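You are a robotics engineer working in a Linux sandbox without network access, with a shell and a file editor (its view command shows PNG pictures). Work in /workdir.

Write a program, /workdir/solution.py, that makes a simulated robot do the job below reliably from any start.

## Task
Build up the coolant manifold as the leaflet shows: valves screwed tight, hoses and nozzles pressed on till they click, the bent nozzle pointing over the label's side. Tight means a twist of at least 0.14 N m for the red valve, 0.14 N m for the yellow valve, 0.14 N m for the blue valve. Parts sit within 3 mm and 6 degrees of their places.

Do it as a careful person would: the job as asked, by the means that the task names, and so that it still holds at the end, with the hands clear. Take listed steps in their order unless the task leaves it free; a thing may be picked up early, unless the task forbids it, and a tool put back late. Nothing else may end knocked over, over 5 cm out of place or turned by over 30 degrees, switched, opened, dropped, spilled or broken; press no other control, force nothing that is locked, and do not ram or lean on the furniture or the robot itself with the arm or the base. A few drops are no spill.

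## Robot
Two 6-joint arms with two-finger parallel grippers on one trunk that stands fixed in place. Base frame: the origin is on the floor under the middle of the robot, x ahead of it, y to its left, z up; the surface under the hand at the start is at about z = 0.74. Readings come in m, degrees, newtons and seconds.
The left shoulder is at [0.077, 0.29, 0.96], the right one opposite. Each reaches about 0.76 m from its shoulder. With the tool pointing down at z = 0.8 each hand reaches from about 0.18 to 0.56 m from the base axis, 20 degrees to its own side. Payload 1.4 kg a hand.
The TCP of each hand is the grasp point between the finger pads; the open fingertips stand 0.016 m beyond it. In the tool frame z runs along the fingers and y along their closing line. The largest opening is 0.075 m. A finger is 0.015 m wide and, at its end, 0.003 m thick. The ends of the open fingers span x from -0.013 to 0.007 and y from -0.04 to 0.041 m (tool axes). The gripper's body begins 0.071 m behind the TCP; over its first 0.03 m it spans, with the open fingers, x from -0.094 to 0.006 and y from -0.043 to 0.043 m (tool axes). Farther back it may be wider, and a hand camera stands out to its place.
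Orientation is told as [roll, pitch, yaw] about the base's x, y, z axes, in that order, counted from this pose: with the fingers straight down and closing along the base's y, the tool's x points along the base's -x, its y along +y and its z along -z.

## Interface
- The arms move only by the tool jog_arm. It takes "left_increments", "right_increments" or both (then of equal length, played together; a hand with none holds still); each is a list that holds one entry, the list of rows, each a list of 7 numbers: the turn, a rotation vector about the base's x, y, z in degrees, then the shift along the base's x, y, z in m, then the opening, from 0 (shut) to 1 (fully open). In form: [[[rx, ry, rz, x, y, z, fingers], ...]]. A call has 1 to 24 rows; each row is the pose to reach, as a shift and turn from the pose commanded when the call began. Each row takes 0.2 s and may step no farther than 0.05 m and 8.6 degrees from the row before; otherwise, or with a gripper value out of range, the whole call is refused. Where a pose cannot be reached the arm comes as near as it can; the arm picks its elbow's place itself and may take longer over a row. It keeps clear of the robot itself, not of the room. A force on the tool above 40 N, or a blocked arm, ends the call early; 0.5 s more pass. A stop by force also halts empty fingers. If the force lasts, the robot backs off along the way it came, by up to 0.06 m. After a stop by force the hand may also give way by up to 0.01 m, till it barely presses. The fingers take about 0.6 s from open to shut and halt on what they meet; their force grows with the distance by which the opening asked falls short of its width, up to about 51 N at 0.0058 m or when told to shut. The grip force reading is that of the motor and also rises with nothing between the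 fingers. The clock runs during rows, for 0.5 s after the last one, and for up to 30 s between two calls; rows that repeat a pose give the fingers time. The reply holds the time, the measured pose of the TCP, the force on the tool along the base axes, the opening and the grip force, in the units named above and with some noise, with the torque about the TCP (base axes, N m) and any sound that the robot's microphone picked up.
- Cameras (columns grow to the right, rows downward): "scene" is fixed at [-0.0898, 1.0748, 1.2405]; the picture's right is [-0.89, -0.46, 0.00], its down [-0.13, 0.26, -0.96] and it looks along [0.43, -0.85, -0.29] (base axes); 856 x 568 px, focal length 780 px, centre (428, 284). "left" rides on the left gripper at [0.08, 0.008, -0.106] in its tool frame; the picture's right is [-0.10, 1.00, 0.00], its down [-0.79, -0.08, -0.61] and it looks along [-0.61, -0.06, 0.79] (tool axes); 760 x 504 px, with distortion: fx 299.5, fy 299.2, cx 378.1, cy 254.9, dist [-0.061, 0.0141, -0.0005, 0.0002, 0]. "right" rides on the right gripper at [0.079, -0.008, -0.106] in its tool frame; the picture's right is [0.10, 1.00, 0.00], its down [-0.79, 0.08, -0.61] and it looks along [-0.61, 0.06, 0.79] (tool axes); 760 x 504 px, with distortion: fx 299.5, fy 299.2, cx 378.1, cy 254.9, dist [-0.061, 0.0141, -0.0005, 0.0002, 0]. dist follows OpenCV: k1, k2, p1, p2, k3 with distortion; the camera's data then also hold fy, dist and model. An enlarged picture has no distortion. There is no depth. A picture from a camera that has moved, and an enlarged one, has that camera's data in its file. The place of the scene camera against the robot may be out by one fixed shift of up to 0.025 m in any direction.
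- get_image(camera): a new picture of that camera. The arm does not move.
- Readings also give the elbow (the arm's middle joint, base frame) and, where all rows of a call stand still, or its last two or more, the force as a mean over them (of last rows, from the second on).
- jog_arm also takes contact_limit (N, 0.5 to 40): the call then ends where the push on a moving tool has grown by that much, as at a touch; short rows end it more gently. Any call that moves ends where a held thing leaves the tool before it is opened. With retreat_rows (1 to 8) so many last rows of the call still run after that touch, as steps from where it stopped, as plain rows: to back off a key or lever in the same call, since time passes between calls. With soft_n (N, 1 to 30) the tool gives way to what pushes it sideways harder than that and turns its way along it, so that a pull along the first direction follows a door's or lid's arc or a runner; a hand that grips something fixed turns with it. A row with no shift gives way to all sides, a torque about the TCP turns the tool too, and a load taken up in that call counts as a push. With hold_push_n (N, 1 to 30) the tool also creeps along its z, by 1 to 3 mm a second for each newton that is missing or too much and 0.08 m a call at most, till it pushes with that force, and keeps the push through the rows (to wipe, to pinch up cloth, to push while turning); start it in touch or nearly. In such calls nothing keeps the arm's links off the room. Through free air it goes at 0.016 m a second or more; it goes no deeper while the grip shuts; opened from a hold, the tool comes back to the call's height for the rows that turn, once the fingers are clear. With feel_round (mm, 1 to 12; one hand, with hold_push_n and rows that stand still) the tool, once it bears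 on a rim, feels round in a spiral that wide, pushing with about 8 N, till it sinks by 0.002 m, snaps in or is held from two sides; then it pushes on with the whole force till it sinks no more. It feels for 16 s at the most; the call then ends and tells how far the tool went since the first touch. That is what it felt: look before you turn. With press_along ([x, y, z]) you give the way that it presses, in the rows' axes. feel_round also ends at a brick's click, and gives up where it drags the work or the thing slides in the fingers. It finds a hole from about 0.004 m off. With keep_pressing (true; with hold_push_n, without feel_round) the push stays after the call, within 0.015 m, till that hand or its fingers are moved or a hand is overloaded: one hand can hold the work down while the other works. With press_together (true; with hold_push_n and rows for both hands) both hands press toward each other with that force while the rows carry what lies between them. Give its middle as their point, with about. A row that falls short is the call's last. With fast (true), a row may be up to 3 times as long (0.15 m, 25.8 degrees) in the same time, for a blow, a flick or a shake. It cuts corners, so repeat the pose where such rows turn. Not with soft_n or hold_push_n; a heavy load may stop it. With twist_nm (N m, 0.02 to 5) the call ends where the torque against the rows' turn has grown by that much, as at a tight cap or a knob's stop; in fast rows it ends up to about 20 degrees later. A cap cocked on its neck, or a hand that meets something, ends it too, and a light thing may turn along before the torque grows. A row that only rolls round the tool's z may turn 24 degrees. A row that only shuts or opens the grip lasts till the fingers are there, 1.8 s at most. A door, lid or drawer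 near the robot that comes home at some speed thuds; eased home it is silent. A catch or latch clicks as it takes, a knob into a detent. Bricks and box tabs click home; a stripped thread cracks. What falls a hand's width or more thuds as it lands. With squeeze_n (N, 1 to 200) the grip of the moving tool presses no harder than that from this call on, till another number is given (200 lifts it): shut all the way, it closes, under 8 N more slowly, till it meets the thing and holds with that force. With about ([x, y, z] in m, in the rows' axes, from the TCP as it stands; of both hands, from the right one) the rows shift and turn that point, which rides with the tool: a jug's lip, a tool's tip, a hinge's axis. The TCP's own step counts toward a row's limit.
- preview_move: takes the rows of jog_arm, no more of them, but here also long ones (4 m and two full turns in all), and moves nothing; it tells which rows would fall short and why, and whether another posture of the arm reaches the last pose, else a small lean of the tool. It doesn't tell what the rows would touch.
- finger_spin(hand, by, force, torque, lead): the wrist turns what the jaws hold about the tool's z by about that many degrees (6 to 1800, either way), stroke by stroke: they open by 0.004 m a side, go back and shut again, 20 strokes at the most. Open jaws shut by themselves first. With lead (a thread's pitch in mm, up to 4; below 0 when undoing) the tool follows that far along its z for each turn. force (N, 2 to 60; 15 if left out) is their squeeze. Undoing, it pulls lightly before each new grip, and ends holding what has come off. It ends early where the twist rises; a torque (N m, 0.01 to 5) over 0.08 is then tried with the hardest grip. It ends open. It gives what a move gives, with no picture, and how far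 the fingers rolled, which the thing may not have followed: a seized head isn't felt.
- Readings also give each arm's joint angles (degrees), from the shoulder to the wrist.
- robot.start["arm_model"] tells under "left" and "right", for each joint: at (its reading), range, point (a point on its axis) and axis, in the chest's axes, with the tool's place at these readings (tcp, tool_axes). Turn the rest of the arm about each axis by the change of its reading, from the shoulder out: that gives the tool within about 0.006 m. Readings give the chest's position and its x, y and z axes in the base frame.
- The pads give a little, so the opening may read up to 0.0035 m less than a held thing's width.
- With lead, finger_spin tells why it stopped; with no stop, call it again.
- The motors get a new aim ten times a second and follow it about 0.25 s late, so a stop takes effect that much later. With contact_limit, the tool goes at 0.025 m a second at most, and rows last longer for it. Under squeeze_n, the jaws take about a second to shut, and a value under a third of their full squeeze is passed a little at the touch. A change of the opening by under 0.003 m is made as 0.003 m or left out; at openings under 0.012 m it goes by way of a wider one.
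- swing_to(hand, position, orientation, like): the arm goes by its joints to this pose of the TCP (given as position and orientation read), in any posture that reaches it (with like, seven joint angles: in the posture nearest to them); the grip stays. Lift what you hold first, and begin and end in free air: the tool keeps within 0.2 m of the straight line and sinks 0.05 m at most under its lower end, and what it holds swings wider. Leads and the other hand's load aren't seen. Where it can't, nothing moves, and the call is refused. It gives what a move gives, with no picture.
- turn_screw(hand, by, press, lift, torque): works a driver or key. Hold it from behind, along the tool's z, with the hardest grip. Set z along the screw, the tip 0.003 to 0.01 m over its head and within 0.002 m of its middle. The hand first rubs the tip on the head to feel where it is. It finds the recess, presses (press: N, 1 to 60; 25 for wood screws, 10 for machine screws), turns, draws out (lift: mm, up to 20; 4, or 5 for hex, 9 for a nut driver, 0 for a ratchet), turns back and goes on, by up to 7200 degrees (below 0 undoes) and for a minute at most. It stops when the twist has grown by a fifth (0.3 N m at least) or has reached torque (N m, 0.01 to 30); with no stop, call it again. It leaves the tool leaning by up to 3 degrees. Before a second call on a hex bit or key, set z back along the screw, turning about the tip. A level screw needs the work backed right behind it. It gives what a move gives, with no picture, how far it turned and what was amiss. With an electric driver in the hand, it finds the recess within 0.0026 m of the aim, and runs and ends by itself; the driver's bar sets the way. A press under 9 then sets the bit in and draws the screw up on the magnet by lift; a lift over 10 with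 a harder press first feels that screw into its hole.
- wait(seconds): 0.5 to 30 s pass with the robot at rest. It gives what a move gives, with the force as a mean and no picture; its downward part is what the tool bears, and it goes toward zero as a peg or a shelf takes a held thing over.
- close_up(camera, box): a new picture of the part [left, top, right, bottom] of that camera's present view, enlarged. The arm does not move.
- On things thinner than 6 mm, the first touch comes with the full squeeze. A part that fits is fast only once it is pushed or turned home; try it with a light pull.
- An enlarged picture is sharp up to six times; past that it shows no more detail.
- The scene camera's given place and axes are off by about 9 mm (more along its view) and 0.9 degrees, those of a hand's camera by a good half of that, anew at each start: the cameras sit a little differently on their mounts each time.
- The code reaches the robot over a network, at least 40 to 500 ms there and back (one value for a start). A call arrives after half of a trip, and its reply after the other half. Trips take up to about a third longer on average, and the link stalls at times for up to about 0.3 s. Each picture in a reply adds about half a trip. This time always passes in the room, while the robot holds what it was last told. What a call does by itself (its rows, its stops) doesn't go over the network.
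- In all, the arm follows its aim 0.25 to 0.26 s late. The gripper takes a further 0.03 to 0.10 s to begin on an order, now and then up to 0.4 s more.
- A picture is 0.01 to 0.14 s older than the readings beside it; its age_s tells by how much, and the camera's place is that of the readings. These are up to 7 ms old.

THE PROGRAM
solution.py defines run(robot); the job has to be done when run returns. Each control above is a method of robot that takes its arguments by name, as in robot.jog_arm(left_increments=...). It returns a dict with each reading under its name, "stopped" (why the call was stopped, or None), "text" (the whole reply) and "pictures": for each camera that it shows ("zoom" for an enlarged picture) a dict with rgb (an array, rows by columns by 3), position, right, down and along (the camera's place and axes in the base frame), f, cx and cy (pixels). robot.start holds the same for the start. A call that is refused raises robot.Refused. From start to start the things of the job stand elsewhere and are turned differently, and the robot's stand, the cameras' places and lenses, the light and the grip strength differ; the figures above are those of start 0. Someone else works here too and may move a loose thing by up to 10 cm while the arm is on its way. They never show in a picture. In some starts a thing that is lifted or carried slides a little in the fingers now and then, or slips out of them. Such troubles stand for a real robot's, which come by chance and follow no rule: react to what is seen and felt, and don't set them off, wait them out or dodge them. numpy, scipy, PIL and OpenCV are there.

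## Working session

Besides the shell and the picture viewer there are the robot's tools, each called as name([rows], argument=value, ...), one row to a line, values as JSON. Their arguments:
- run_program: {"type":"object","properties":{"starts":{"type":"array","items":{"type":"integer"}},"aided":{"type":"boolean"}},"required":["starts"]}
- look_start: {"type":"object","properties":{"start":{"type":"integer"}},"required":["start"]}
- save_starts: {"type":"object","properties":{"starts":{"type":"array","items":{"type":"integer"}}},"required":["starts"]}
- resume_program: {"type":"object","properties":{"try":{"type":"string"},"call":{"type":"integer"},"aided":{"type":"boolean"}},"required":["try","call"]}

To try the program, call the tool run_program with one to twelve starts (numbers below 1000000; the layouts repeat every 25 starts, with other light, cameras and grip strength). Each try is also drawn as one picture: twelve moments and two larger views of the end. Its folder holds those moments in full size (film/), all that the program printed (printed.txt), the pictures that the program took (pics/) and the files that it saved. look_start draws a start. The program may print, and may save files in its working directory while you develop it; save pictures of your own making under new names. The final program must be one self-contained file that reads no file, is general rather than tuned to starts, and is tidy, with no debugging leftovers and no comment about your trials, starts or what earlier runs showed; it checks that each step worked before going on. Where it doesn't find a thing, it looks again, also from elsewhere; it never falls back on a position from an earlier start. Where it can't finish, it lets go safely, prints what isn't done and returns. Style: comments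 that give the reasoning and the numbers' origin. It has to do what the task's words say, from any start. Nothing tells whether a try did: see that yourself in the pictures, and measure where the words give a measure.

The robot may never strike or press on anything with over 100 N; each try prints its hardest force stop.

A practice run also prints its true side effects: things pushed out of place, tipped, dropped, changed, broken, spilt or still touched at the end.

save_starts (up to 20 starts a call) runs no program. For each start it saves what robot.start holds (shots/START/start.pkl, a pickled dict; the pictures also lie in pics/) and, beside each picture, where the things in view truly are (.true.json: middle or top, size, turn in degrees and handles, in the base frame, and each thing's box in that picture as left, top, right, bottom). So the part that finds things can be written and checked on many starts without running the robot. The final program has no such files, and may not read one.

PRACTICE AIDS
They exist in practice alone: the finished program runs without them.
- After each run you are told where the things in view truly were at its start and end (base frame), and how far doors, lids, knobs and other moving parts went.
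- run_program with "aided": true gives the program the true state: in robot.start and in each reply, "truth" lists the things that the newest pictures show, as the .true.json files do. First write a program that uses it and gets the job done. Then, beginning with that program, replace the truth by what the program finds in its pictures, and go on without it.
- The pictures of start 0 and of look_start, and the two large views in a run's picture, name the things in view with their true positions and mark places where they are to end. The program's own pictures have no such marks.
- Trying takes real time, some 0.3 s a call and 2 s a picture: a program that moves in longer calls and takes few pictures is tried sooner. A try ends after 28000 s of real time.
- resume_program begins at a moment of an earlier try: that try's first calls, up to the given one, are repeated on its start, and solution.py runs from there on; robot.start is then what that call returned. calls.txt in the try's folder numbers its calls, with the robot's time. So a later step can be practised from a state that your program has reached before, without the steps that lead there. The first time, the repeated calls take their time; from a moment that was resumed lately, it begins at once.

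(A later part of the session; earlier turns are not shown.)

```bash
cd /workdir/dev; cat core.py calib.py
```

```text
from shapes import *
import itertools
#BEGIN
BAND = np.array([0.37, 0.42, 0.45, 1.15, 1.15, 0.9])
DRAG = np.array([0, 0.15, 0.125, 0, 0, 0])
BIAS = np.array([0, -0.025, -0.035, 0, -0.15, 0])
STIFFNESS = np.radians([80, 80, 80, 10, 10, 10])
SUBSETS = np.array(list(itertools.product((0, 1), repeat=6)), float)
PARK = np.array([35.0, 0.0, 100.0, 70.0, 0.0, 0.0])
APEX = np.array([0.0047, 0.0025, 0.016])


def rows_between(T0, poses):
    return np.concatenate([rotvec(poses[:, :3, :3] @ T0[:3, :3].T), poses[:, :3, 3] - T0[:3, 3]], 1)


def subdivide(hand, qs, step, turn):
    out = [qs[0]]
    for a, b in zip(qs[:-1], qs[1:]):
        n = 1
        while True:
            Q = a + np.linspace(0, 1, n + 1)[:, None] * (b - a)
            P = fk(hand, Q)[0]
            over = max(np.linalg.norm(np.diff(P[:, :3, 3], axis=0), axis=1).max() / step,
                       np.linalg.norm(rotvec(P[1:, :3, :3] @ np.swapaxes(P[:-1, :3, :3], 1, 2)), axis=1).max() / turn)
            if over < 1:
                break
            n = max(n + 1, int(n * over))
        out += list(Q[1:])
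    return np.array(out)


def between(T0, T1, step=0.01, turn=3.0):
    """Poses along the straight way from T0 to T1, without T0."""
    spin, shift = rotvec(T1[:3, :3] @ T0[:3, :3].T), T1[:3, 3] - T0[:3, 3]
    n = int(np.ceil(max(1, np.linalg.norm(shift) / step, np.linalg.norm(spin) / turn)))
    k = np.arange(1, n + 1)[:, None] / n
    return pose(rot(spin * k) @ T0[:3, :3], T0[:3, 3] + shift * k)


def camera_pose(data):
    u, _, v = np.linalg.svd(np.array([data['right'], data['down'], data['along']]).T)
    return pose(u @ v, data['position'])


class View(Picture):
    """A picture of a hand's camera, with the arm's state when it was taken."""

    def __init__(self, arm, data):
        super().__init__(data, arm.cast)
        self.arm, self.gap, self.way = arm, arm.gap, arm.way
        self.read = ik(arm.hand, camera_pose(data) @ inv(arm.read_mount))[0]

    @property
    def tool(self):
        return true_tool(self.arm.hand, true_joints(self.read, self.way, self.arm.errors), self.arm.errors)

    @property
    def camera(self):
        return self.tool @ self.arm.mount

    @property
    def hidden(self):
        return silhouette(self, gripper(self.gap, 2.0 if self.arm.tips is not None else 5.0), inv(self.arm.mount))

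    def onto(self, uv, z):
        """Where the rays through these pixels meet the level z."""
        C = self.camera
        d = self.ray(uv) @ C[:3, :3].T
        return C[:3, 3] + d * ((z - C[2, 3]) / np.minimum(d[..., 2], -0.02))[..., None]


ERROR_SPREAD = np.array([1.2, 1.2, 1.2, 4, 2, 3] + [0.6] * 3 + [4, 4, 6] + [18, 4, 8])
MASSES = (0.6, 1.0, 0.4, 0.9)
SAG = np.array([0, 0.06, 0.04, 0.2, 0.16, 0])
SLACK = np.array([0, 0, 0, 0.09, 0.13, 0])
PLAY = 0.09


def jacobian(q):
    """Axes and places of the six joints, and the places of the four links' weights."""
    T, elbow, wrist = fk('left', q)
    a = np.radians(q)
    out = np.stack([np.cos(a[..., 0]), np.sin(a[..., 0]), 0 * a[..., 0]], -1)
    across, pitch = np.cross(UP, out), a[..., 1:4].sum(-1, keepdims=True)
    shoulder = np.array([0.06, 0.3, 0.96]) + 0.02 * out
    hand, centre = (T[..., :3, 3] + T[..., :3, :3] @ p for p in (WRIST_IN_TOOL, [-0.035, 0, -0.1]))
    axes = np.stack([UP + 0 * out, across, across, across, np.cos(pitch) * out - np.sin(pitch) * UP, T[..., :3, 2]], -2)
    places = np.stack([shoulder - 0.02 * out, shoulder, elbow, wrist, hand, hand], -2) - T[..., None, :3, 3]
    weights = np.stack([(shoulder + elbow) / 2, (elbow + wrist) / 2, (wrist + hand) / 2, centre], -2) - T[..., None, :3, 3]
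    return axes, places, weights


def gravity(q):
    """The torque (N m) of the links' weight about each joint."""
    axes, places, weights = jacobian(q)
    arms = np.cross(weights[..., None, :, :] - places[..., None, :], -UP)
    carried = np.arange(4) >= np.array([0, 0, 1, 2, 3, 3])[:, None]
    return 9.81 * (np.einsum('...jkc,...jc->...jk', arms, axes) * carried * MASSES).sum(-1)


def true_joints(read, way, errors):
    load = gravity(read)
    return read + errors[:6] + SAG * (load - [0, 4, 3, 0.5, 0, 0]) + SLACK * np.tanh(load / 0.1) - PLAY * way


def true_tool(hand, q, errors):
    return shifted(fk(hand, q)[0], errors[12:] / 1000)


def true_mount(read_mount, errors):
    return read_mount @ pose(rot(errors[6:9]), errors[9:12] / 1000)


class Arm:
    def __init__(self, robot, hand, latest):
        self.robot, self.hand, self.latest = robot, hand, latest
        first = robot.start['pictures'][hand]
        self.read_mount = inv(read_pose(robot.start, hand)) @ camera_pose(first)
        self.cast = colour_cast(first['rgb'])
        self.lens = Picture(first, self.cast)
        self.errors, self.tips = np.zeros(15), None
        self.opening, self.command = 1.0, self.read
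        self.band, self.bias = BAND.copy(), np.zeros(6)

    def call(self, name, **arguments):
        reply = getattr(self.robot, name)(**arguments)
        self.latest.update(reply)
        return reply

    @property
    def read(self):
        return ik(self.hand, read_pose(self.latest, self.hand))[0]

    @property
    def q(self):
        return true_joints(self.read, self.way, self.errors)

    def friction(self, q):
        """The middle and the half width of the band within which the command moves without moving the joint."""
        load = gravity(q)
        return self.bias + BIAS * load, self.band + DRAG * np.abs(load)

    @property
    def way(self):
        read = self.read
        middle, band = self.friction(read)
        return np.clip((self.command - read - middle) / band, -1, 1)

    @property
    def tool(self):
        return self.fk(self.q)

    def fk(self, q):
        return true_tool(self.hand, q, self.errors)

    def ik(self, T):
        q, margin = ik(self.hand, shifted(T, -self.errors[12:] / 1000))
        read = q - self.errors[:6]
        return q, np.minimum(margin, np.minimum(read - LIMITS[:, 0], LIMITS[:, 1] - read).min(-1))

    @property
    def mount(self):
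        return true_mount(self.read_mount, self.errors)

    @property
    def gap(self):
        return self.latest[self.hand + '_finger_gap']

    @property
    def force(self):
        return np.array(self.latest[self.hand + '_force'])

    def anchor(self, q):
        """Swing to a pose given outright. Rows count from the last command, so from now on that is known exactly."""
        T = fk(self.hand, q)[0]
        angles = Rotation.from_matrix(T[:3, :3] @ DOWN).as_euler('xyz', degrees=True)
        reply = self.call('swing_to', hand=self.hand, position=T[:3, 3].tolist(), orientation=angles.tolist())
        self.command = self.read if reply['stopped'] else np.array(q, float)

    def play(self, commands, step=0.045, turn=8.2, hold=0, **options):
        """Send a path of joint commands as rows."""
        path = subdivide(self.hand, [self.command] + list(commands), step, turn)
        path = np.concatenate([path] + [path[-1:]] * hold)
        poses = fk(self.hand, path)[0]
        for k in range(0, len(poses) - 1, 24):
            rows = [[*map(float, row), float(self.opening)] for row in rows_between(poses[k], poses[k + 1:k + 25])]
            reply = self.call('jog_arm', **{self.hand + '_increments': [rows]}, **options)
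            self.command = self.read if reply['stopped'] else path[k + len(rows)]
            if reply['stopped']:
                break
        return reply

    def follow(self, qs, **options):
        """Take the true joints through these angles; each command leads by the friction that it has to overcome."""
        start, read, way = self.q, self.read, self.way
        at, lag, commands = start, self.command - read, []
        for q in qs:
            moves = np.abs(q - at) > 0.03
            wanted = np.where(moves, np.sign(q - at), way)
            middle, band = self.friction(q)
            anew = moves & ((wanted * way < 0.6) | (np.abs(q - start) > 3) | (np.abs(lag - middle) > 2 * band))
            lag, at, way = np.where(anew, middle + wanted * band, lag), np.where(moves, q, at), wanted
            commands.append(at - (true_joints(at - self.errors[:6], way, self.errors) - at + self.errors[:6]) + lag)
        reply = self.play(commands, **options)
        miss = self.command - self.read - middle - way * band
        if not reply['stopped'] and options.get('hold') and np.abs(miss).max() < 1.2:
            miss *= moves & (np.abs(at - start) > 1)
            self.bias, self.band = self.bias + 0.15 * miss, np.clip(self.band + 0.15 * way * miss, 0.4 * BAND, 1.8 * BAND)
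        return reply

    def line(self, T, step=0.02, turn=5.0, **options):
        return self.follow(self.ik(between(self.tool, T, step, turn))[0], **options)

    def nearest(self, T, point=np.zeros(3), give=0.05):
        """Joint angles that bring this point of the tool to where T has it. A joint that has to turn back lands
        0.22 degrees off, one that goes on 0.07, so joints stay still where a small turn of the tool does as well
        (a turn counts as the way it makes at a lever of give)."""
        q, tool = self.q, self.tool
        axes, places, _ = jacobian(q)
        J = np.radians(np.c_[np.cross(axes, tool[:3, :3] @ point - places), give * axes]).T
        exact = self.ik(T)[0] - q
        moves = (np.linalg.pinv(J * SUBSETS[:, None]) @ (J @ exact)) * SUBSETS
        scatter = np.where(np.sign(moves) * self.way > 0.6, 0.07, 0.22) * SUBSETS
        cost = (((moves - exact) @ J.T) ** 2).sum(1) + scatter ** 2 @ (J ** 2).sum(0)
        return q + moves[cost.argmin()]

    def miss(self, T, point=np.zeros(3)):
        return apply(self.tool, point) - apply(T, point)

    def settle(self, T, point=np.zeros(3), tolerance=0.0008, tries=4, **options):
        """Go the short way to T, and on till the readings agree."""
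        for _ in range(tries):
            q = self.nearest(T, point)
            turned = np.linalg.norm(departure(T, self.tool)[:3])
            if np.linalg.norm(self.miss(T, point)) < tolerance and turned < 0.03 or np.abs(q - self.q).max() < 0.03:
                break
            steps = 1 + int(np.linalg.norm(self.miss(T, point)) / 0.012)
            if self.follow(np.linspace(self.q, q, steps + 1)[1:], hold=2, **options)['stopped']:
                return False
        return True

    def grip(self, gap, rows=1, **options):
        self.opening = min(1.0, gap / 0.075)
        return self.play([self.command] * rows, **options)

    def look(self, points=None, border=0.01):
        """The whole picture, or an enlargement of the part of it that holds these points."""
        if points is None:
            return View(self, self.robot.get_image(camera=self.hand)['pictures'][self.hand])
        P = apply(inv(self.tool @ self.mount), points)
        depth = np.maximum(P[:, 2:], 0.02)
        uv, room = P[:, :2] / depth * self.lens.f + self.lens.centre, border / depth * self.lens.f
        low, high = (uv - room).min(0), (uv + room).max(0)
        half = self.lens.size / 2 * np.clip(((high - low) / self.lens.size).max(), 1 / 6, 1)
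        middle = np.clip((low + high) / 2, half, self.lens.size - half)
        box = [int(v) for v in np.r_[middle - half, middle + half]]
        return View(self, self.robot.close_up(camera=self.hand, box=box)['pictures']['zoom'])
from core import *
#BEGIN
def blobs(view, colour, least):
    count, _, stats, centres = cv2.connectedComponentsWithStats((view.map(colour) > 0.5).astype(np.uint8))
    return [(centres[k], stats[k, 4]) for k in range(1, count) if stats[k, 4] >= least]


def ring_guesses(view):
    """Poses of the manifold in the camera's frame, from pairs of spots that may be two of its rings."""
    C = view.camera
    spots = {colour: [(C[:3, :3] @ view.ray(uv), area) for uv, area in blobs(view, colour, 60)] for colour in COLOURS}
    found = []
    for one, other in itertools.combinations(COLOURS, 2):
        for (a, area_a), (b, area_b), slope in itertools.product(spots[one], spots[other], (-0.15, -0.07, 0, 0.07, 0.15)):
            normal = np.array([0, slope, 1])
            if max(a @ normal, b @ normal) > -0.1:
                continue
            A, B = -a / (a @ normal), -b / (b @ normal)
            scale = (PORTS[one] - PORTS[other])[1] / np.linalg.norm(A - B)
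            areas = np.array([area_a / (a @ normal) ** 2, area_b / (b @ normal) ** 2]) * (scale / view.f[0]) ** 2
            along = unit(A - B)
            up = unit(UP - along * along[2])
            M = pose(np.stack([np.cross(along, up), along, up], 1), C[:3, 3] + scale * A - along * PORTS[one][1] - 0.036 * up)
            if 3e-4 < areas.min() and areas.max() < 2.5e-3 and abs(M[2, 3] - TABLE) < 0.06:
                X = inv(C) @ M
                match = [sample(view.map(colour), view.project(apply(X, 0.85 * points[32:64] + 0.15 * PORTS[colour]))[None]).mean()
                         for points, colour in RINGS]
                found.append((min(match) + sum(match), X))
    return [X for match, X in sorted(found, key=lambda entry: -entry[0])[:3] if match > 2.2]


def spread(degrees, metres):
    return np.diag(np.r_[np.radians(np.broadcast_to(degrees, 3)), np.broadcast_to(metres, 3)] ** 2)


def find_rings(view):
    for X in ring_guesses(view):
        X, covariance, share = fit([(view, view.hidden)], RINGS, X, spread(8, 0.02), (12, 8, 6, 4, 3, 3, 3))
        if share > 0.75:
            return X, covariance
    return None


def find_tips(views):
    view = views[0]
    X = inv(view.arm.read_mount)
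    green = np.sort([v.rgb.sum(2) for v in views], 0)[-2]
    green = cv2.resize(green, None, fx=4, fy=4, interpolation=cv2.INTER_CUBIC)
    tips = []
    for side in (-1, 1):
        u, v = np.round(4 * view.project(apply(X, [-0.01, side * (view.gap / 2 + 0.004), -0.025]))).astype(int)
        tip = np.round(4 * view.project(apply(X, APEX * [1, side, 1] + [0, side * view.gap / 2, 0]))).astype(int)
        dark, light = np.median(green[v - 8:v + 8, u - 8:u + 8]), np.median(green[tip[1] - 160:tip[1], tip[0] - 120:tip[0] + 120])
        labels = cv2.connectedComponents((green < (dark + light) / 2).astype(np.uint8))[1]
        rows, columns = np.nonzero(labels[:, tip[0] - 120:tip[0] + 120] == labels[v, u])
        if not len(rows) or abs(rows.min() - tip[1]) > 120:
            return None
        tips.append([columns[rows < rows.min() + 6].mean() + tip[0] - 120 + 0.5, rows.min()])
    return np.array(tips) / 4 - 0.5


def departures(X0, X):
    D = inv(X0) @ X
    return np.concatenate([Rotation.from_matrix(D[:, :3, :3]).as_rotvec(), D[:, :3, 3]], 1)


class Calibration:
    def __init__(self, arms):
        self.arms, self.place = arms, None
        self.sightings = {arm: [] for arm in arms}

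    @staticmethod
    def pose_of(place):
        return pose(rot([0, 0, place[2]]), [place[0] / 1000, place[1] / 1000, TABLE])

    @property
    def manifold(self):
        return self.pose_of(self.place)

    def add(self, view, X, covariance):
        weight = np.linalg.cholesky(inv(covariance + spread([0.2, 1.0, 0.2], 0.0007)))
        self.sightings[view.arm].append((view.read, view.way, X, weight))
        if self.place is None:
            M = view.camera @ X
            self.place = np.r_[M[:2, 3] * 1000, np.degrees(np.arctan2(M[1, 0], M[0, 0]))]
        self.solve()

    def misfit(self, arm, place, errors, robust=None):
        parts = [errors / ERROR_SPREAD]
        mount = true_mount(arm.read_mount, errors)
        if arm.tips is not None:
            tips = [APEX * [1, side, 1] + [0, side * 0.0375, 0] for side in (-1, 1)]
            parts.append((arm.lens.project(apply(inv(mount), tips)) - arm.tips).ravel() / 0.7)
        if self.sightings[arm]:
            read, way, X, weight = (np.array(column) for column in zip(*self.sightings[arm]))
            expected = inv(true_tool(arm.hand, true_joints(read, way, errors), errors) @ mount) @ self.pose_of(place)
            parts.append(np.einsum('nij,ni->nj', weight, departures(X, expected)).ravel())
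        return np.concatenate(parts)

    def solve(self):
        for scale in (30, 8, 3, 3):
            H, g = 1e-6 * np.eye(33), np.zeros(33)
            for n, arm in enumerate(self.arms):
                x = np.r_[self.place, arm.errors]
                r = self.misfit(arm, x[:3], x[3:])
                J = np.stack([(self.misfit(arm, y[:3], y[3:]) - r) / 0.01 for y in x + 0.01 * np.eye(18)], 1)
                w = 1 / (1 + (r / scale) ** 2)
                count = 6 * len(self.sightings[arm])
                if count:
                    w[-count:] /= np.repeat(1 + ((r[-count:].reshape(-1, 6) ** 2).sum(1) / (3 * scale) ** 2) ** 2, 6)
                index = np.r_[0:3, 3 + 15 * n:18 + 15 * n]
                H[np.ix_(index, index)] += (J.T * w) @ J
                g[index] += (J.T * w) @ r
            step = np.linalg.solve(H, g)
            self.place = self.place - step[:3]
            for n, arm in enumerate(self.arms):
                arm.errors = arm.errors - step[3 + 15 * n:18 + 15 * n]


SURVEY = [((0.25, 0.40, 0.97), 10, 0), ((0.44, 0.38, 1.00), 5, 16), ((0.54, 0.30, 1.02), 0, 30),
          ((0.50, 0.07, 1.01), -15, 31), ((0.40, 0.06, 0.97), -10, 14), ((0.28, 0.08, 0.96), -25, 0)]
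```

```bash
cd /workdir/dev; cat parts.py world.py
```

```text
from calib import *
#BEGIN
class Kind:
    """A part: its shape, and how it lies on a level top (tilt of its axis, turns about it, height of its middle)."""

    def __init__(self, name, body, colour, length, tilt, height, rolls=(0,)):
        self.name, self.body, self.colour, self.length = name, body, colour, length / 1000
        self.family = name.split()[1]
        self.round = self.family != 'nozzle' or colour == 'red'
        self.points = np.vstack([points for points, _ in body])
        self.middle = np.array([0, 0, self.length / 2])
        self.rests = [pose(rot([0, 0, heading]) @ rot([0, tilt, 0]) @ rot([0, 0, roll]), [0, 0, TABLE + height / 1000])
                      @ pose(p=-self.middle) for heading in range(0, 360, 12) for roll in rolls]
        if self.family != 'valve':
            self.rests += [pose(rot([0, 0, heading]), [0, 0, TABLE + (0.012 if self.family == 'hose' else 0)])
                           for heading in range(0, 1 if self.round else 360, 20)]


VALVES = [Kind(colour + ' valve', valve(colour), colour, 61, 97, 13) for colour in COLOURS]
HOSES = [Kind(name + ' hose', hose(links), 'grey', 27.5 + 16 * links, 90, 11)
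         for name, links in (('long', 4), ('short', 2), ('medium', 3))]
NOZZLES = [Kind('jet nozzle', nozzle('red'), 'red', 45, 104, 8), Kind('fan nozzle', nozzle('yellow'), 'yellow', 43, 104, 9),
           Kind('bent nozzle', nozzle('blue'), 'blue', 38, 100, 9.5, (105, -105))]
KINDS = VALVES + HOSES + NOZZLES
MANIFOLD = RINGS + [(block([-19.5, 19.5], [-105, 105], [0, BLOCK_TOP]), None), (block([-23.5, 23.5], [-129, 129], [0, 3]), None),
                    (block([-8, 8], [-113, -105], [6, 22]), None)]


def evidence(view, colour):
    """How much each pixel looks like this colour of part; hoses are told from paper and steel by being dark."""
    if colour != 'grey':
        return view.map(colour)
    if 'hose' not in view.maps:
        bench = np.median(view.smooth[::4, ::4, 1][view.map('bench')[::4, ::4] > 0.5].tolist() or [120])
        view.maps['hose'] = view.map('grey') * ramp(view.smooth[..., 1] / bench, 1.3, 1.05).astype(np.float32)
    return view.maps['hose']


class Patch:
    """The surroundings of one spot, as a camera aimed straight at it would show them, at 1.25 mm a pixel."""

    def __init__(self, view, spot, hidden, half=64):
        self.view, self.spot = view, spot
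        self.axes = Rotation.align_vectors([unit(spot)], [UP])[0].as_matrix()
        self.f, self.half = np.linalg.norm(spot) / 0.00125, half
        grid = np.stack(np.meshgrid(*[np.arange(-half, half + 1)] * 2), -1)
        self.uv = view.project(self.ray(grid + half))
        self.seen = (view.inside(self.uv) & (sample(hidden, self.uv) == 0)).astype(np.float32)
        self.maps = {}

    def ray(self, uv):
        return np.concatenate([(uv - self.half) / self.f, np.ones_like(uv[..., :1])], -1) @ self.axes.T

    def project(self, P):
        P = P @ self.axes
        return P[..., :2] / P[..., 2:] * self.f + self.half

    def gain(self, colour):
        """+1 where a pixel has the colour, -1 where it has not, 0 where it is hidden."""
        if colour not in self.maps:
            self.maps[colour] = (2 * sample(evidence(self.view, colour), self.uv) - 1) * self.seen
        return self.maps[colour]

    def stencils(self, body, X):
        masks = {}
        for points, colour in sorted(body, key=lambda piece: -apply(X, piece[0].mean(0))[2]):
            uv = self.project(apply(X, points))
            for other in masks.values():
                draw(other, uv, 0)
            draw(masks.setdefault(colour or 'brass', np.zeros(self.seen.shape, np.uint8)), uv)
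        return masks

    def match(self, body, X, reach):
        """Slide the body's silhouette across the line of sight to where it covers most of its colours."""
        masks = self.stencils(body, X)
        x, y, w, h = cv2.boundingRect(sum(masks.values()))
        if not w:
            return -np.inf, X
        score = sum(cv2.matchTemplate(np.pad(self.gain(colour), reach)[y:y + h + 2 * reach, x:x + w + 2 * reach],
                                      mask[y:y + h, x:x + w].astype(np.float32), cv2.TM_CCORR) for colour, mask in masks.items())
        _, best, _, at = cv2.minMaxLoc(score)
        return best, shifted(X, self.axes[:, :2] @ (np.array(at) - reach) * 0.00125)

    def judge(self, body, X):
        """Pixels explained, their share of the visible silhouette, and the share of the silhouette that is visible."""
        masks = self.stencils(body, X)
        score = sum((self.gain(colour) * mask).sum() for colour, mask in masks.items())
        whole = sum(masks.values())
        seen = (whole * self.seen).sum()
        return score, score / max(seen, 1), seen / max(whole.sum(), 1)


class Sighting:
    def __init__(self, kind, view, X, covariance, edges, score, cover, visible):
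        self.kind, self.view, self.X, self.covariance = kind, view, X, covariance
        self.edges, self.score, self.cover, self.visible = edges, score, cover, visible
        self.merit = score * (0.25 + edges)
        self.good = cover > 0.55 and edges > 0.55 and visible > 0.5

    @property
    def pose(self):
        return self.view.camera @ self.X

    @property
    def middle(self):
        return apply(self.pose, self.kind.middle)

    @property
    def worth(self):
        """How much to trust it: a well-matched part seen whole and from near counts most."""
        return (self.cover * self.edges * self.visible) ** 2 * (0.3 / np.linalg.norm(self.X[:3, 3])) ** 2


def refine(kind, view, X, hidden, degrees=8, metres=0.005, deep=0.005, first=4.0):
    """Fit the part's outline, starting from X, which is known to these degrees, and metres across and along the view."""
    middle = apply(X, kind.middle)
    sight = X[:3, :3].T @ unit(middle)
    prior = spread([degrees, degrees, 0.01 if kind.round else degrees], metres)
    prior[3:, 3:] += np.outer(sight, sight) * (deep ** 2 - metres ** 2)
    per_mm = view.f[0] / middle[2] / 1000
    reaches = [max(3, round(mm * per_mm)) for mm in first * np.array([1, 1, 0.6, 0.4, 0.25, 0.1, 0])]
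    centred = pose(p=kind.middle)
    X, covariance, edges = fit([(view, hidden)], placed(kind.body, inv(centred)), X @ centred, prior, reaches)
    X = X @ inv(centred)
    return Sighting(kind, view, X, covariance, edges, *Patch(view, middle, hidden).judge(kind.body, X))


def identify(view, uv, kinds, hidden):
    """The best of these kinds of part, lying or standing, to explain what the picture shows round this pixel."""
    C = view.camera
    patch = Patch(view, apply(inv(C), view.onto(uv, TABLE + 0.011)), hidden)
    sightings = []
    for kind in kinds:
        tries = []
        for rest in kind.rests:
            middle = apply(rest, kind.middle)
            score, X = patch.match(kind.body, inv(C) @ shifted(rest, view.onto(uv, middle[2]) - middle), 20)
            now = apply(X, kind.middle)
            X = shifted(X, now * ((middle[2] - C[2, 3]) / (C[2, :3] @ now) - 1))
            tries.append((score, X))
        tries.sort(key=lambda entry: -entry[0])
        taken = []
        for score, X in tries:
            same = [X[:3, 2] @ Y[:3, 2] > 0.85 and (kind.round or X[:3, 0] @ Y[:3, 0] > 0.7) for Y in taken]
            if score > max(80, 0.7 * tries[0][0]) and len(taken) < 3 and not any(same):
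                taken.append(X)
        sightings += [refine(kind, view, X, hidden) for X in taken]
    return max(sightings, key=lambda s: s.merit, default=None)


def grown(mask, pixels):
    return cv2.dilate(mask, cv2.getStructuringElement(cv2.MORPH_ELLIPSE, (2 * round(pixels) + 1,) * 2))


def spots(view, colour, hidden):
    """Pixels in the middle of part-sized patches of this colour that border on the bench."""
    C = view.camera
    per_mm = view.f[0] / np.linalg.norm(view.onto(view.size / 2, TABLE) - C[:3, 3]) / 1000
    mask = ((evidence(view, colour) > 0.5) & (hidden == 0)).astype(np.uint8)
    mask = cv2.morphologyEx(mask, cv2.MORPH_OPEN, np.ones((max(3, round(3 * per_mm)),) * 2, np.uint8))
    count, labels, stats, centres = cv2.connectedComponentsWithStats(mask)
    found = []
    for k in np.nonzero(stats[1:, 4] > 40)[0] + 1:
        P = view.onto(centres[k], TABLE + 0.011)
        scale = view.f[0] / apply(inv(C), P)[2] / 1000
        if 150 < stats[k, 4] / scale ** 2 < 6000 and np.linalg.norm(P - C[:3, 3]) < 0.6:
            own = (labels == k).astype(np.uint8)
            rim = (grown(own, 5 * scale) > grown(own, 2 * scale)) & (hidden == 0)
            if rim.any() and view.map('bench')[rim].mean() > 0.3:
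                found.append(centres[k])
    return found


def find_parts(view, kinds, hidden):
    found = []
    for colour in sorted({kind.colour for kind in kinds}):
        for uv in spots(view, colour, hidden):
            seen = identify(view, uv, [kind for kind in kinds if kind.colour == colour], hidden)
            if seen:
                found.append(seen)
    return found
from parts import *
#BEGIN
def solid(x, y, z, radius=0.0):
    """A box (ranges in mm) whose sides are grown by radius; with no extent in x and y it is a cylinder."""
    low, high = np.array([x, y, z], float).T / 1000
    return pose(p=(low + high) / 2), (high - low) / 2, radius / 1000


def cylinder(z0, z1, radius, y=0.0):
    return solid((0, 0), (y, y), (z0, z1), radius)


def solids_of(kind, T):
    length = kind.length * 1000
    own = {'valve': [cylinder(9, 23, 13.9), cylinder(23, 49, 12.2), cylinder(0, 61, 7)],
           'hose': [cylinder(0, length - 16, 11), cylinder(0, length, 7)],
           'nozzle': [cylinder(0, 17, 11), cylinder(0, length, 6.5)]}[kind.family]
    if not kind.round:
        own.append(solid((0, 0), (-13, 13), (27, 43), 3) if kind.colour == 'yellow' else solid((-18, 0), (0, 0), (25, 34), 4))
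    return [(T @ frame, half, radius) for frame, half, radius in own]


MANIFOLD_SOLIDS = ([solid((-19.5, 19.5), (-105, 105), (-20, BLOCK_TOP)), solid((-23.5, 23.5), (-129, 129), (-20, 3)),
                    solid((-15, 15), (-123, 123), (-20, 6)), solid((-8, 8), (-113, -105), (-20, 22))]
                   + [cylinder(0, RING_TOP, RING_RADIUS, port[1] * 1000) for port in PORTS.values()])
STAND = solid((-300, 165), (-500, 500), (0, 900))


def distance_to(solids, P):
    nearest = np.full(P.shape[:-1], 1.0)
    for frame, half, radius in solids:
        d = np.abs((P - frame[:3, 3]) @ frame[:3, :3]) - half
        across = np.hypot(np.maximum(d[..., 0], 0), np.maximum(d[..., 1], 0)) + np.minimum(np.maximum(d[..., 0], d[..., 1]), 0) - radius
        nearest = np.minimum(nearest, np.hypot(np.maximum(across, 0), np.maximum(d[..., 2], 0)) + np.minimum(np.maximum(across, d[..., 2]), 0))
    return nearest


def hand_balls(gap):
    """The hand as balls (x, y, z, radius) in the tool frame; the fingers' balls are points on their faces."""
    balls = []
    for back in (0, 7, 15, 24, 35, 50, 70, 87):
        edge, thick = np.interp(back, [0, 35, 70], [-11, -42, -94]), 3.5 + 0.2 * back + 0.0015 * back ** 2
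        for x in np.linspace(6, edge, 3 + back // 15):
            balls += [(x, side * (gap * 500 + out), 16 - back, 0) for side in (-1, 1) for out in (0, thick)]
    balls += [(x, y, -86, 18) for x in (-80, -44, -8) for y in (-30, 0, 30)]
    balls += [(-44, 0, -125, 42), (-44, 0, -175, 50), (20, 0, -122, 13), (50, 0, -118, 13), (85, 0, -112, 21)]
    return np.array(balls) / 1000


class Clutter:
    """A height map of all that stands on the bench and is neither the manifold nor a part."""
    CELL, CORNER, SHAPE = 0.0025, np.array([0.15, -0.7]), (320, 560)
    LEVELS = np.r_[0.016, 0.024, np.arange(0.035, 0.3, 0.03)]

    def __init__(self):
        self.grid = self.CORNER + self.CELL * np.stack(np.indices(self.SHAPE), -1)
        self.votes = np.zeros(self.SHAPE + (4,), np.float32)
        self.distances = None

    def add(self, view, known, weight=1.0):
        """A cell is taken where the picture shows no bench both at its foot and 10 mm over it."""
        C = view.camera
        bench = np.maximum(view.map('bench'), known)
        level = np.median(view.smooth[::4, ::4, 1][view.map('bench')[::4, ::4] > 0.5].tolist() or [120])
        paper = view.map('wood') < 0.5
        paper = (paper & (view.smooth.min(2) > 1.15 * level)).astype(np.float32)
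        free, usable = 0, 1
        for height in (0.001, 0.011):
            P = apply(inv(C), np.concatenate([self.grid, np.full(self.SHAPE + (1,), TABLE + height)], -1))
            uv = view.project(P)
            inside = view.inside(uv, 2) & (P[..., 2] > 0.55 * np.linalg.norm(P, axis=-1))
            free = np.maximum(free, inside * (sample(view.map('bench'), uv) > 0.5))
            usable = usable * inside * (sample(known, uv) == 0)
        usable = np.maximum(usable, free)
        steep = weight * usable * ((C[2, 3] - TABLE) / np.linalg.norm(P, axis=-1)) ** 4
        taken = 1 - free
        self.votes += np.stack([2 * free, taken, taken * sample(view.map('wood'), uv), taken * sample(paper, uv)], -1) * steep[..., None]
        self.distances = None

    def heights(self):
        free, taken, wood, paper = np.moveaxis(self.votes, -1, 0)
        solid_ = cv2.morphologyEx((taken > free).astype(np.uint8), cv2.MORPH_OPEN, np.ones((3, 3), np.uint8))
        share = lambda votes: cv2.blur(votes * solid_, (9, 9)) / (cv2.blur(taken * solid_, (9, 9)) + 1e-9)
        heights = np.where(share(wood) > 0.3, 0.016, 0.035) * solid_
        heights[cv2.distanceTransform(solid_, cv2.DIST_L2, 5) * self.CELL > 0.022] += 0.008
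        sheet = cv2.morphologyEx((solid_ * share(paper) > 0.3).astype(np.uint8), cv2.MORPH_OPEN, np.ones((9, 9), np.uint8))
        sheet[self.grid[..., 0] < 0.5] = 0
        behind = np.maximum.accumulate(grown(sheet, 4) & grown(solid_, 0), 0)
        return np.maximum(heights, np.minimum(1.4 * self.CELL * behind.cumsum(0), 0.29))

    def distance(self, P):
        if self.distances is None:
            heights = self.heights()
            self.distances = np.stack([cv2.distanceTransform((heights <= below).astype(np.uint8), cv2.DIST_L2, 5)
                                       for below in np.r_[0, self.LEVELS[:-1] + 1e-4]], -1) * self.CELL - self.CELL
        i, j = np.moveaxis(np.clip(np.round((P[..., :2] - self.CORNER) / self.CELL), 0, np.array(self.SHAPE) - 1).astype(int), -1, 0)
        across, over = np.minimum(self.distances[i, j], 1), (P[..., 2:] - TABLE - self.LEVELS).astype(np.float32)
        return np.where((across > 0) & (over > 0), np.hypot(across, over), np.maximum(across, over)).min(-1)


class World:
    def __init__(self, calibration):
        self.calibration, self.clutter = calibration, Clutter()
        self.loose, self.built = {}, {}

    @property
    def manifold(self):
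        return self.calibration.manifold

    def fixed_body(self):
        return MANIFOLD + [piece for kind, T in self.built.items() for piece in placed(kind.body, T)]

    def solids(self, without=()):
        M = self.manifold
        things = [(kind, M @ T) for kind, T in self.built.items()] + list(self.loose.items())
        return ([STAND] + [(M @ frame, half, radius) for frame, half, radius in MANIFOLD_SOLIDS]
                + [piece for kind, T in things if kind not in without for piece in solids_of(kind, T)])

    def distance(self, P, without=()):
        """From points to the nearest thing on the bench, or 0.06 where nothing is nearer than that."""
        nearest = np.minimum(self.clutter.distance(P), 0.11)
        flat, out = P.reshape(-1, 3), nearest.reshape(-1)
        for piece in self.solids(without):
            reach = np.abs(piece[0][:3, :3]) @ (piece[1] + [piece[2], piece[2], 0]) + 0.08
            near = np.nonzero((np.abs(flat - piece[0][:3, 3]) < reach).all(1))[0]
            out[near] = np.minimum(out[near], distance_to([piece], flat[near]))
        return nearest

    def clearance(self, T, balls, without=(), floor=True):
        P = apply(T, balls[:, :3])
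        nearest = self.distance(P, without)
        return ((np.minimum(nearest, P[..., 2] - TABLE) if floor else nearest) - balls[:, 3]).min(-1)

    def route(self, arm, goal, balls, without=()):
        """Joint waypoints to the goal that keep 30 mm from everything, except as they leave and arrive."""
        start, lift = arm.q, np.array([0, -1.0, 0, 0, 0, 0])
        high = np.array([0, -10, 95, 20, 0, 0])
        routes = [[goal]] + [[(start + goal) / 2 + angle * lift, goal] for angle in (8, 16, 26)]
        routes += [[start + a * lift, goal + b * lift, goal] for a, b in ((8, 8), (4, 18), (18, 4), (18, 18), (30, 30), (45, 45))]
        for keep in ([1, 0, 0, 0, 1, 1], [1, 0, 0, 1, 1, 1], [1, 0.5, 0.5, 0.5, 1, 1]):
            routes.append([high + keep * (start - high), high + keep * (goal - high), goal])
        best = None
        for route in routes:
            T = arm.fk(subdivide(arm.hand, [start] + route, 0.015, 6))
            room = self.clearance(T, balls, without)
            gone = np.r_[0, np.cumsum(np.linalg.norm(np.diff(T[:, :3, 3], axis=0), axis=1))]
            needed = np.minimum(0.03, np.minimum(0.7 * room[0] + 0.15 * gone, 0.7 * room[-1] + 0.15 * (gone[-1] - gone)))
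            spare = (room - needed)[1:-1].min(initial=1.0)
            if best is None or spare > best[0]:
                best = spare, route
            if spare >= 0:
                break
        return best[1]
```

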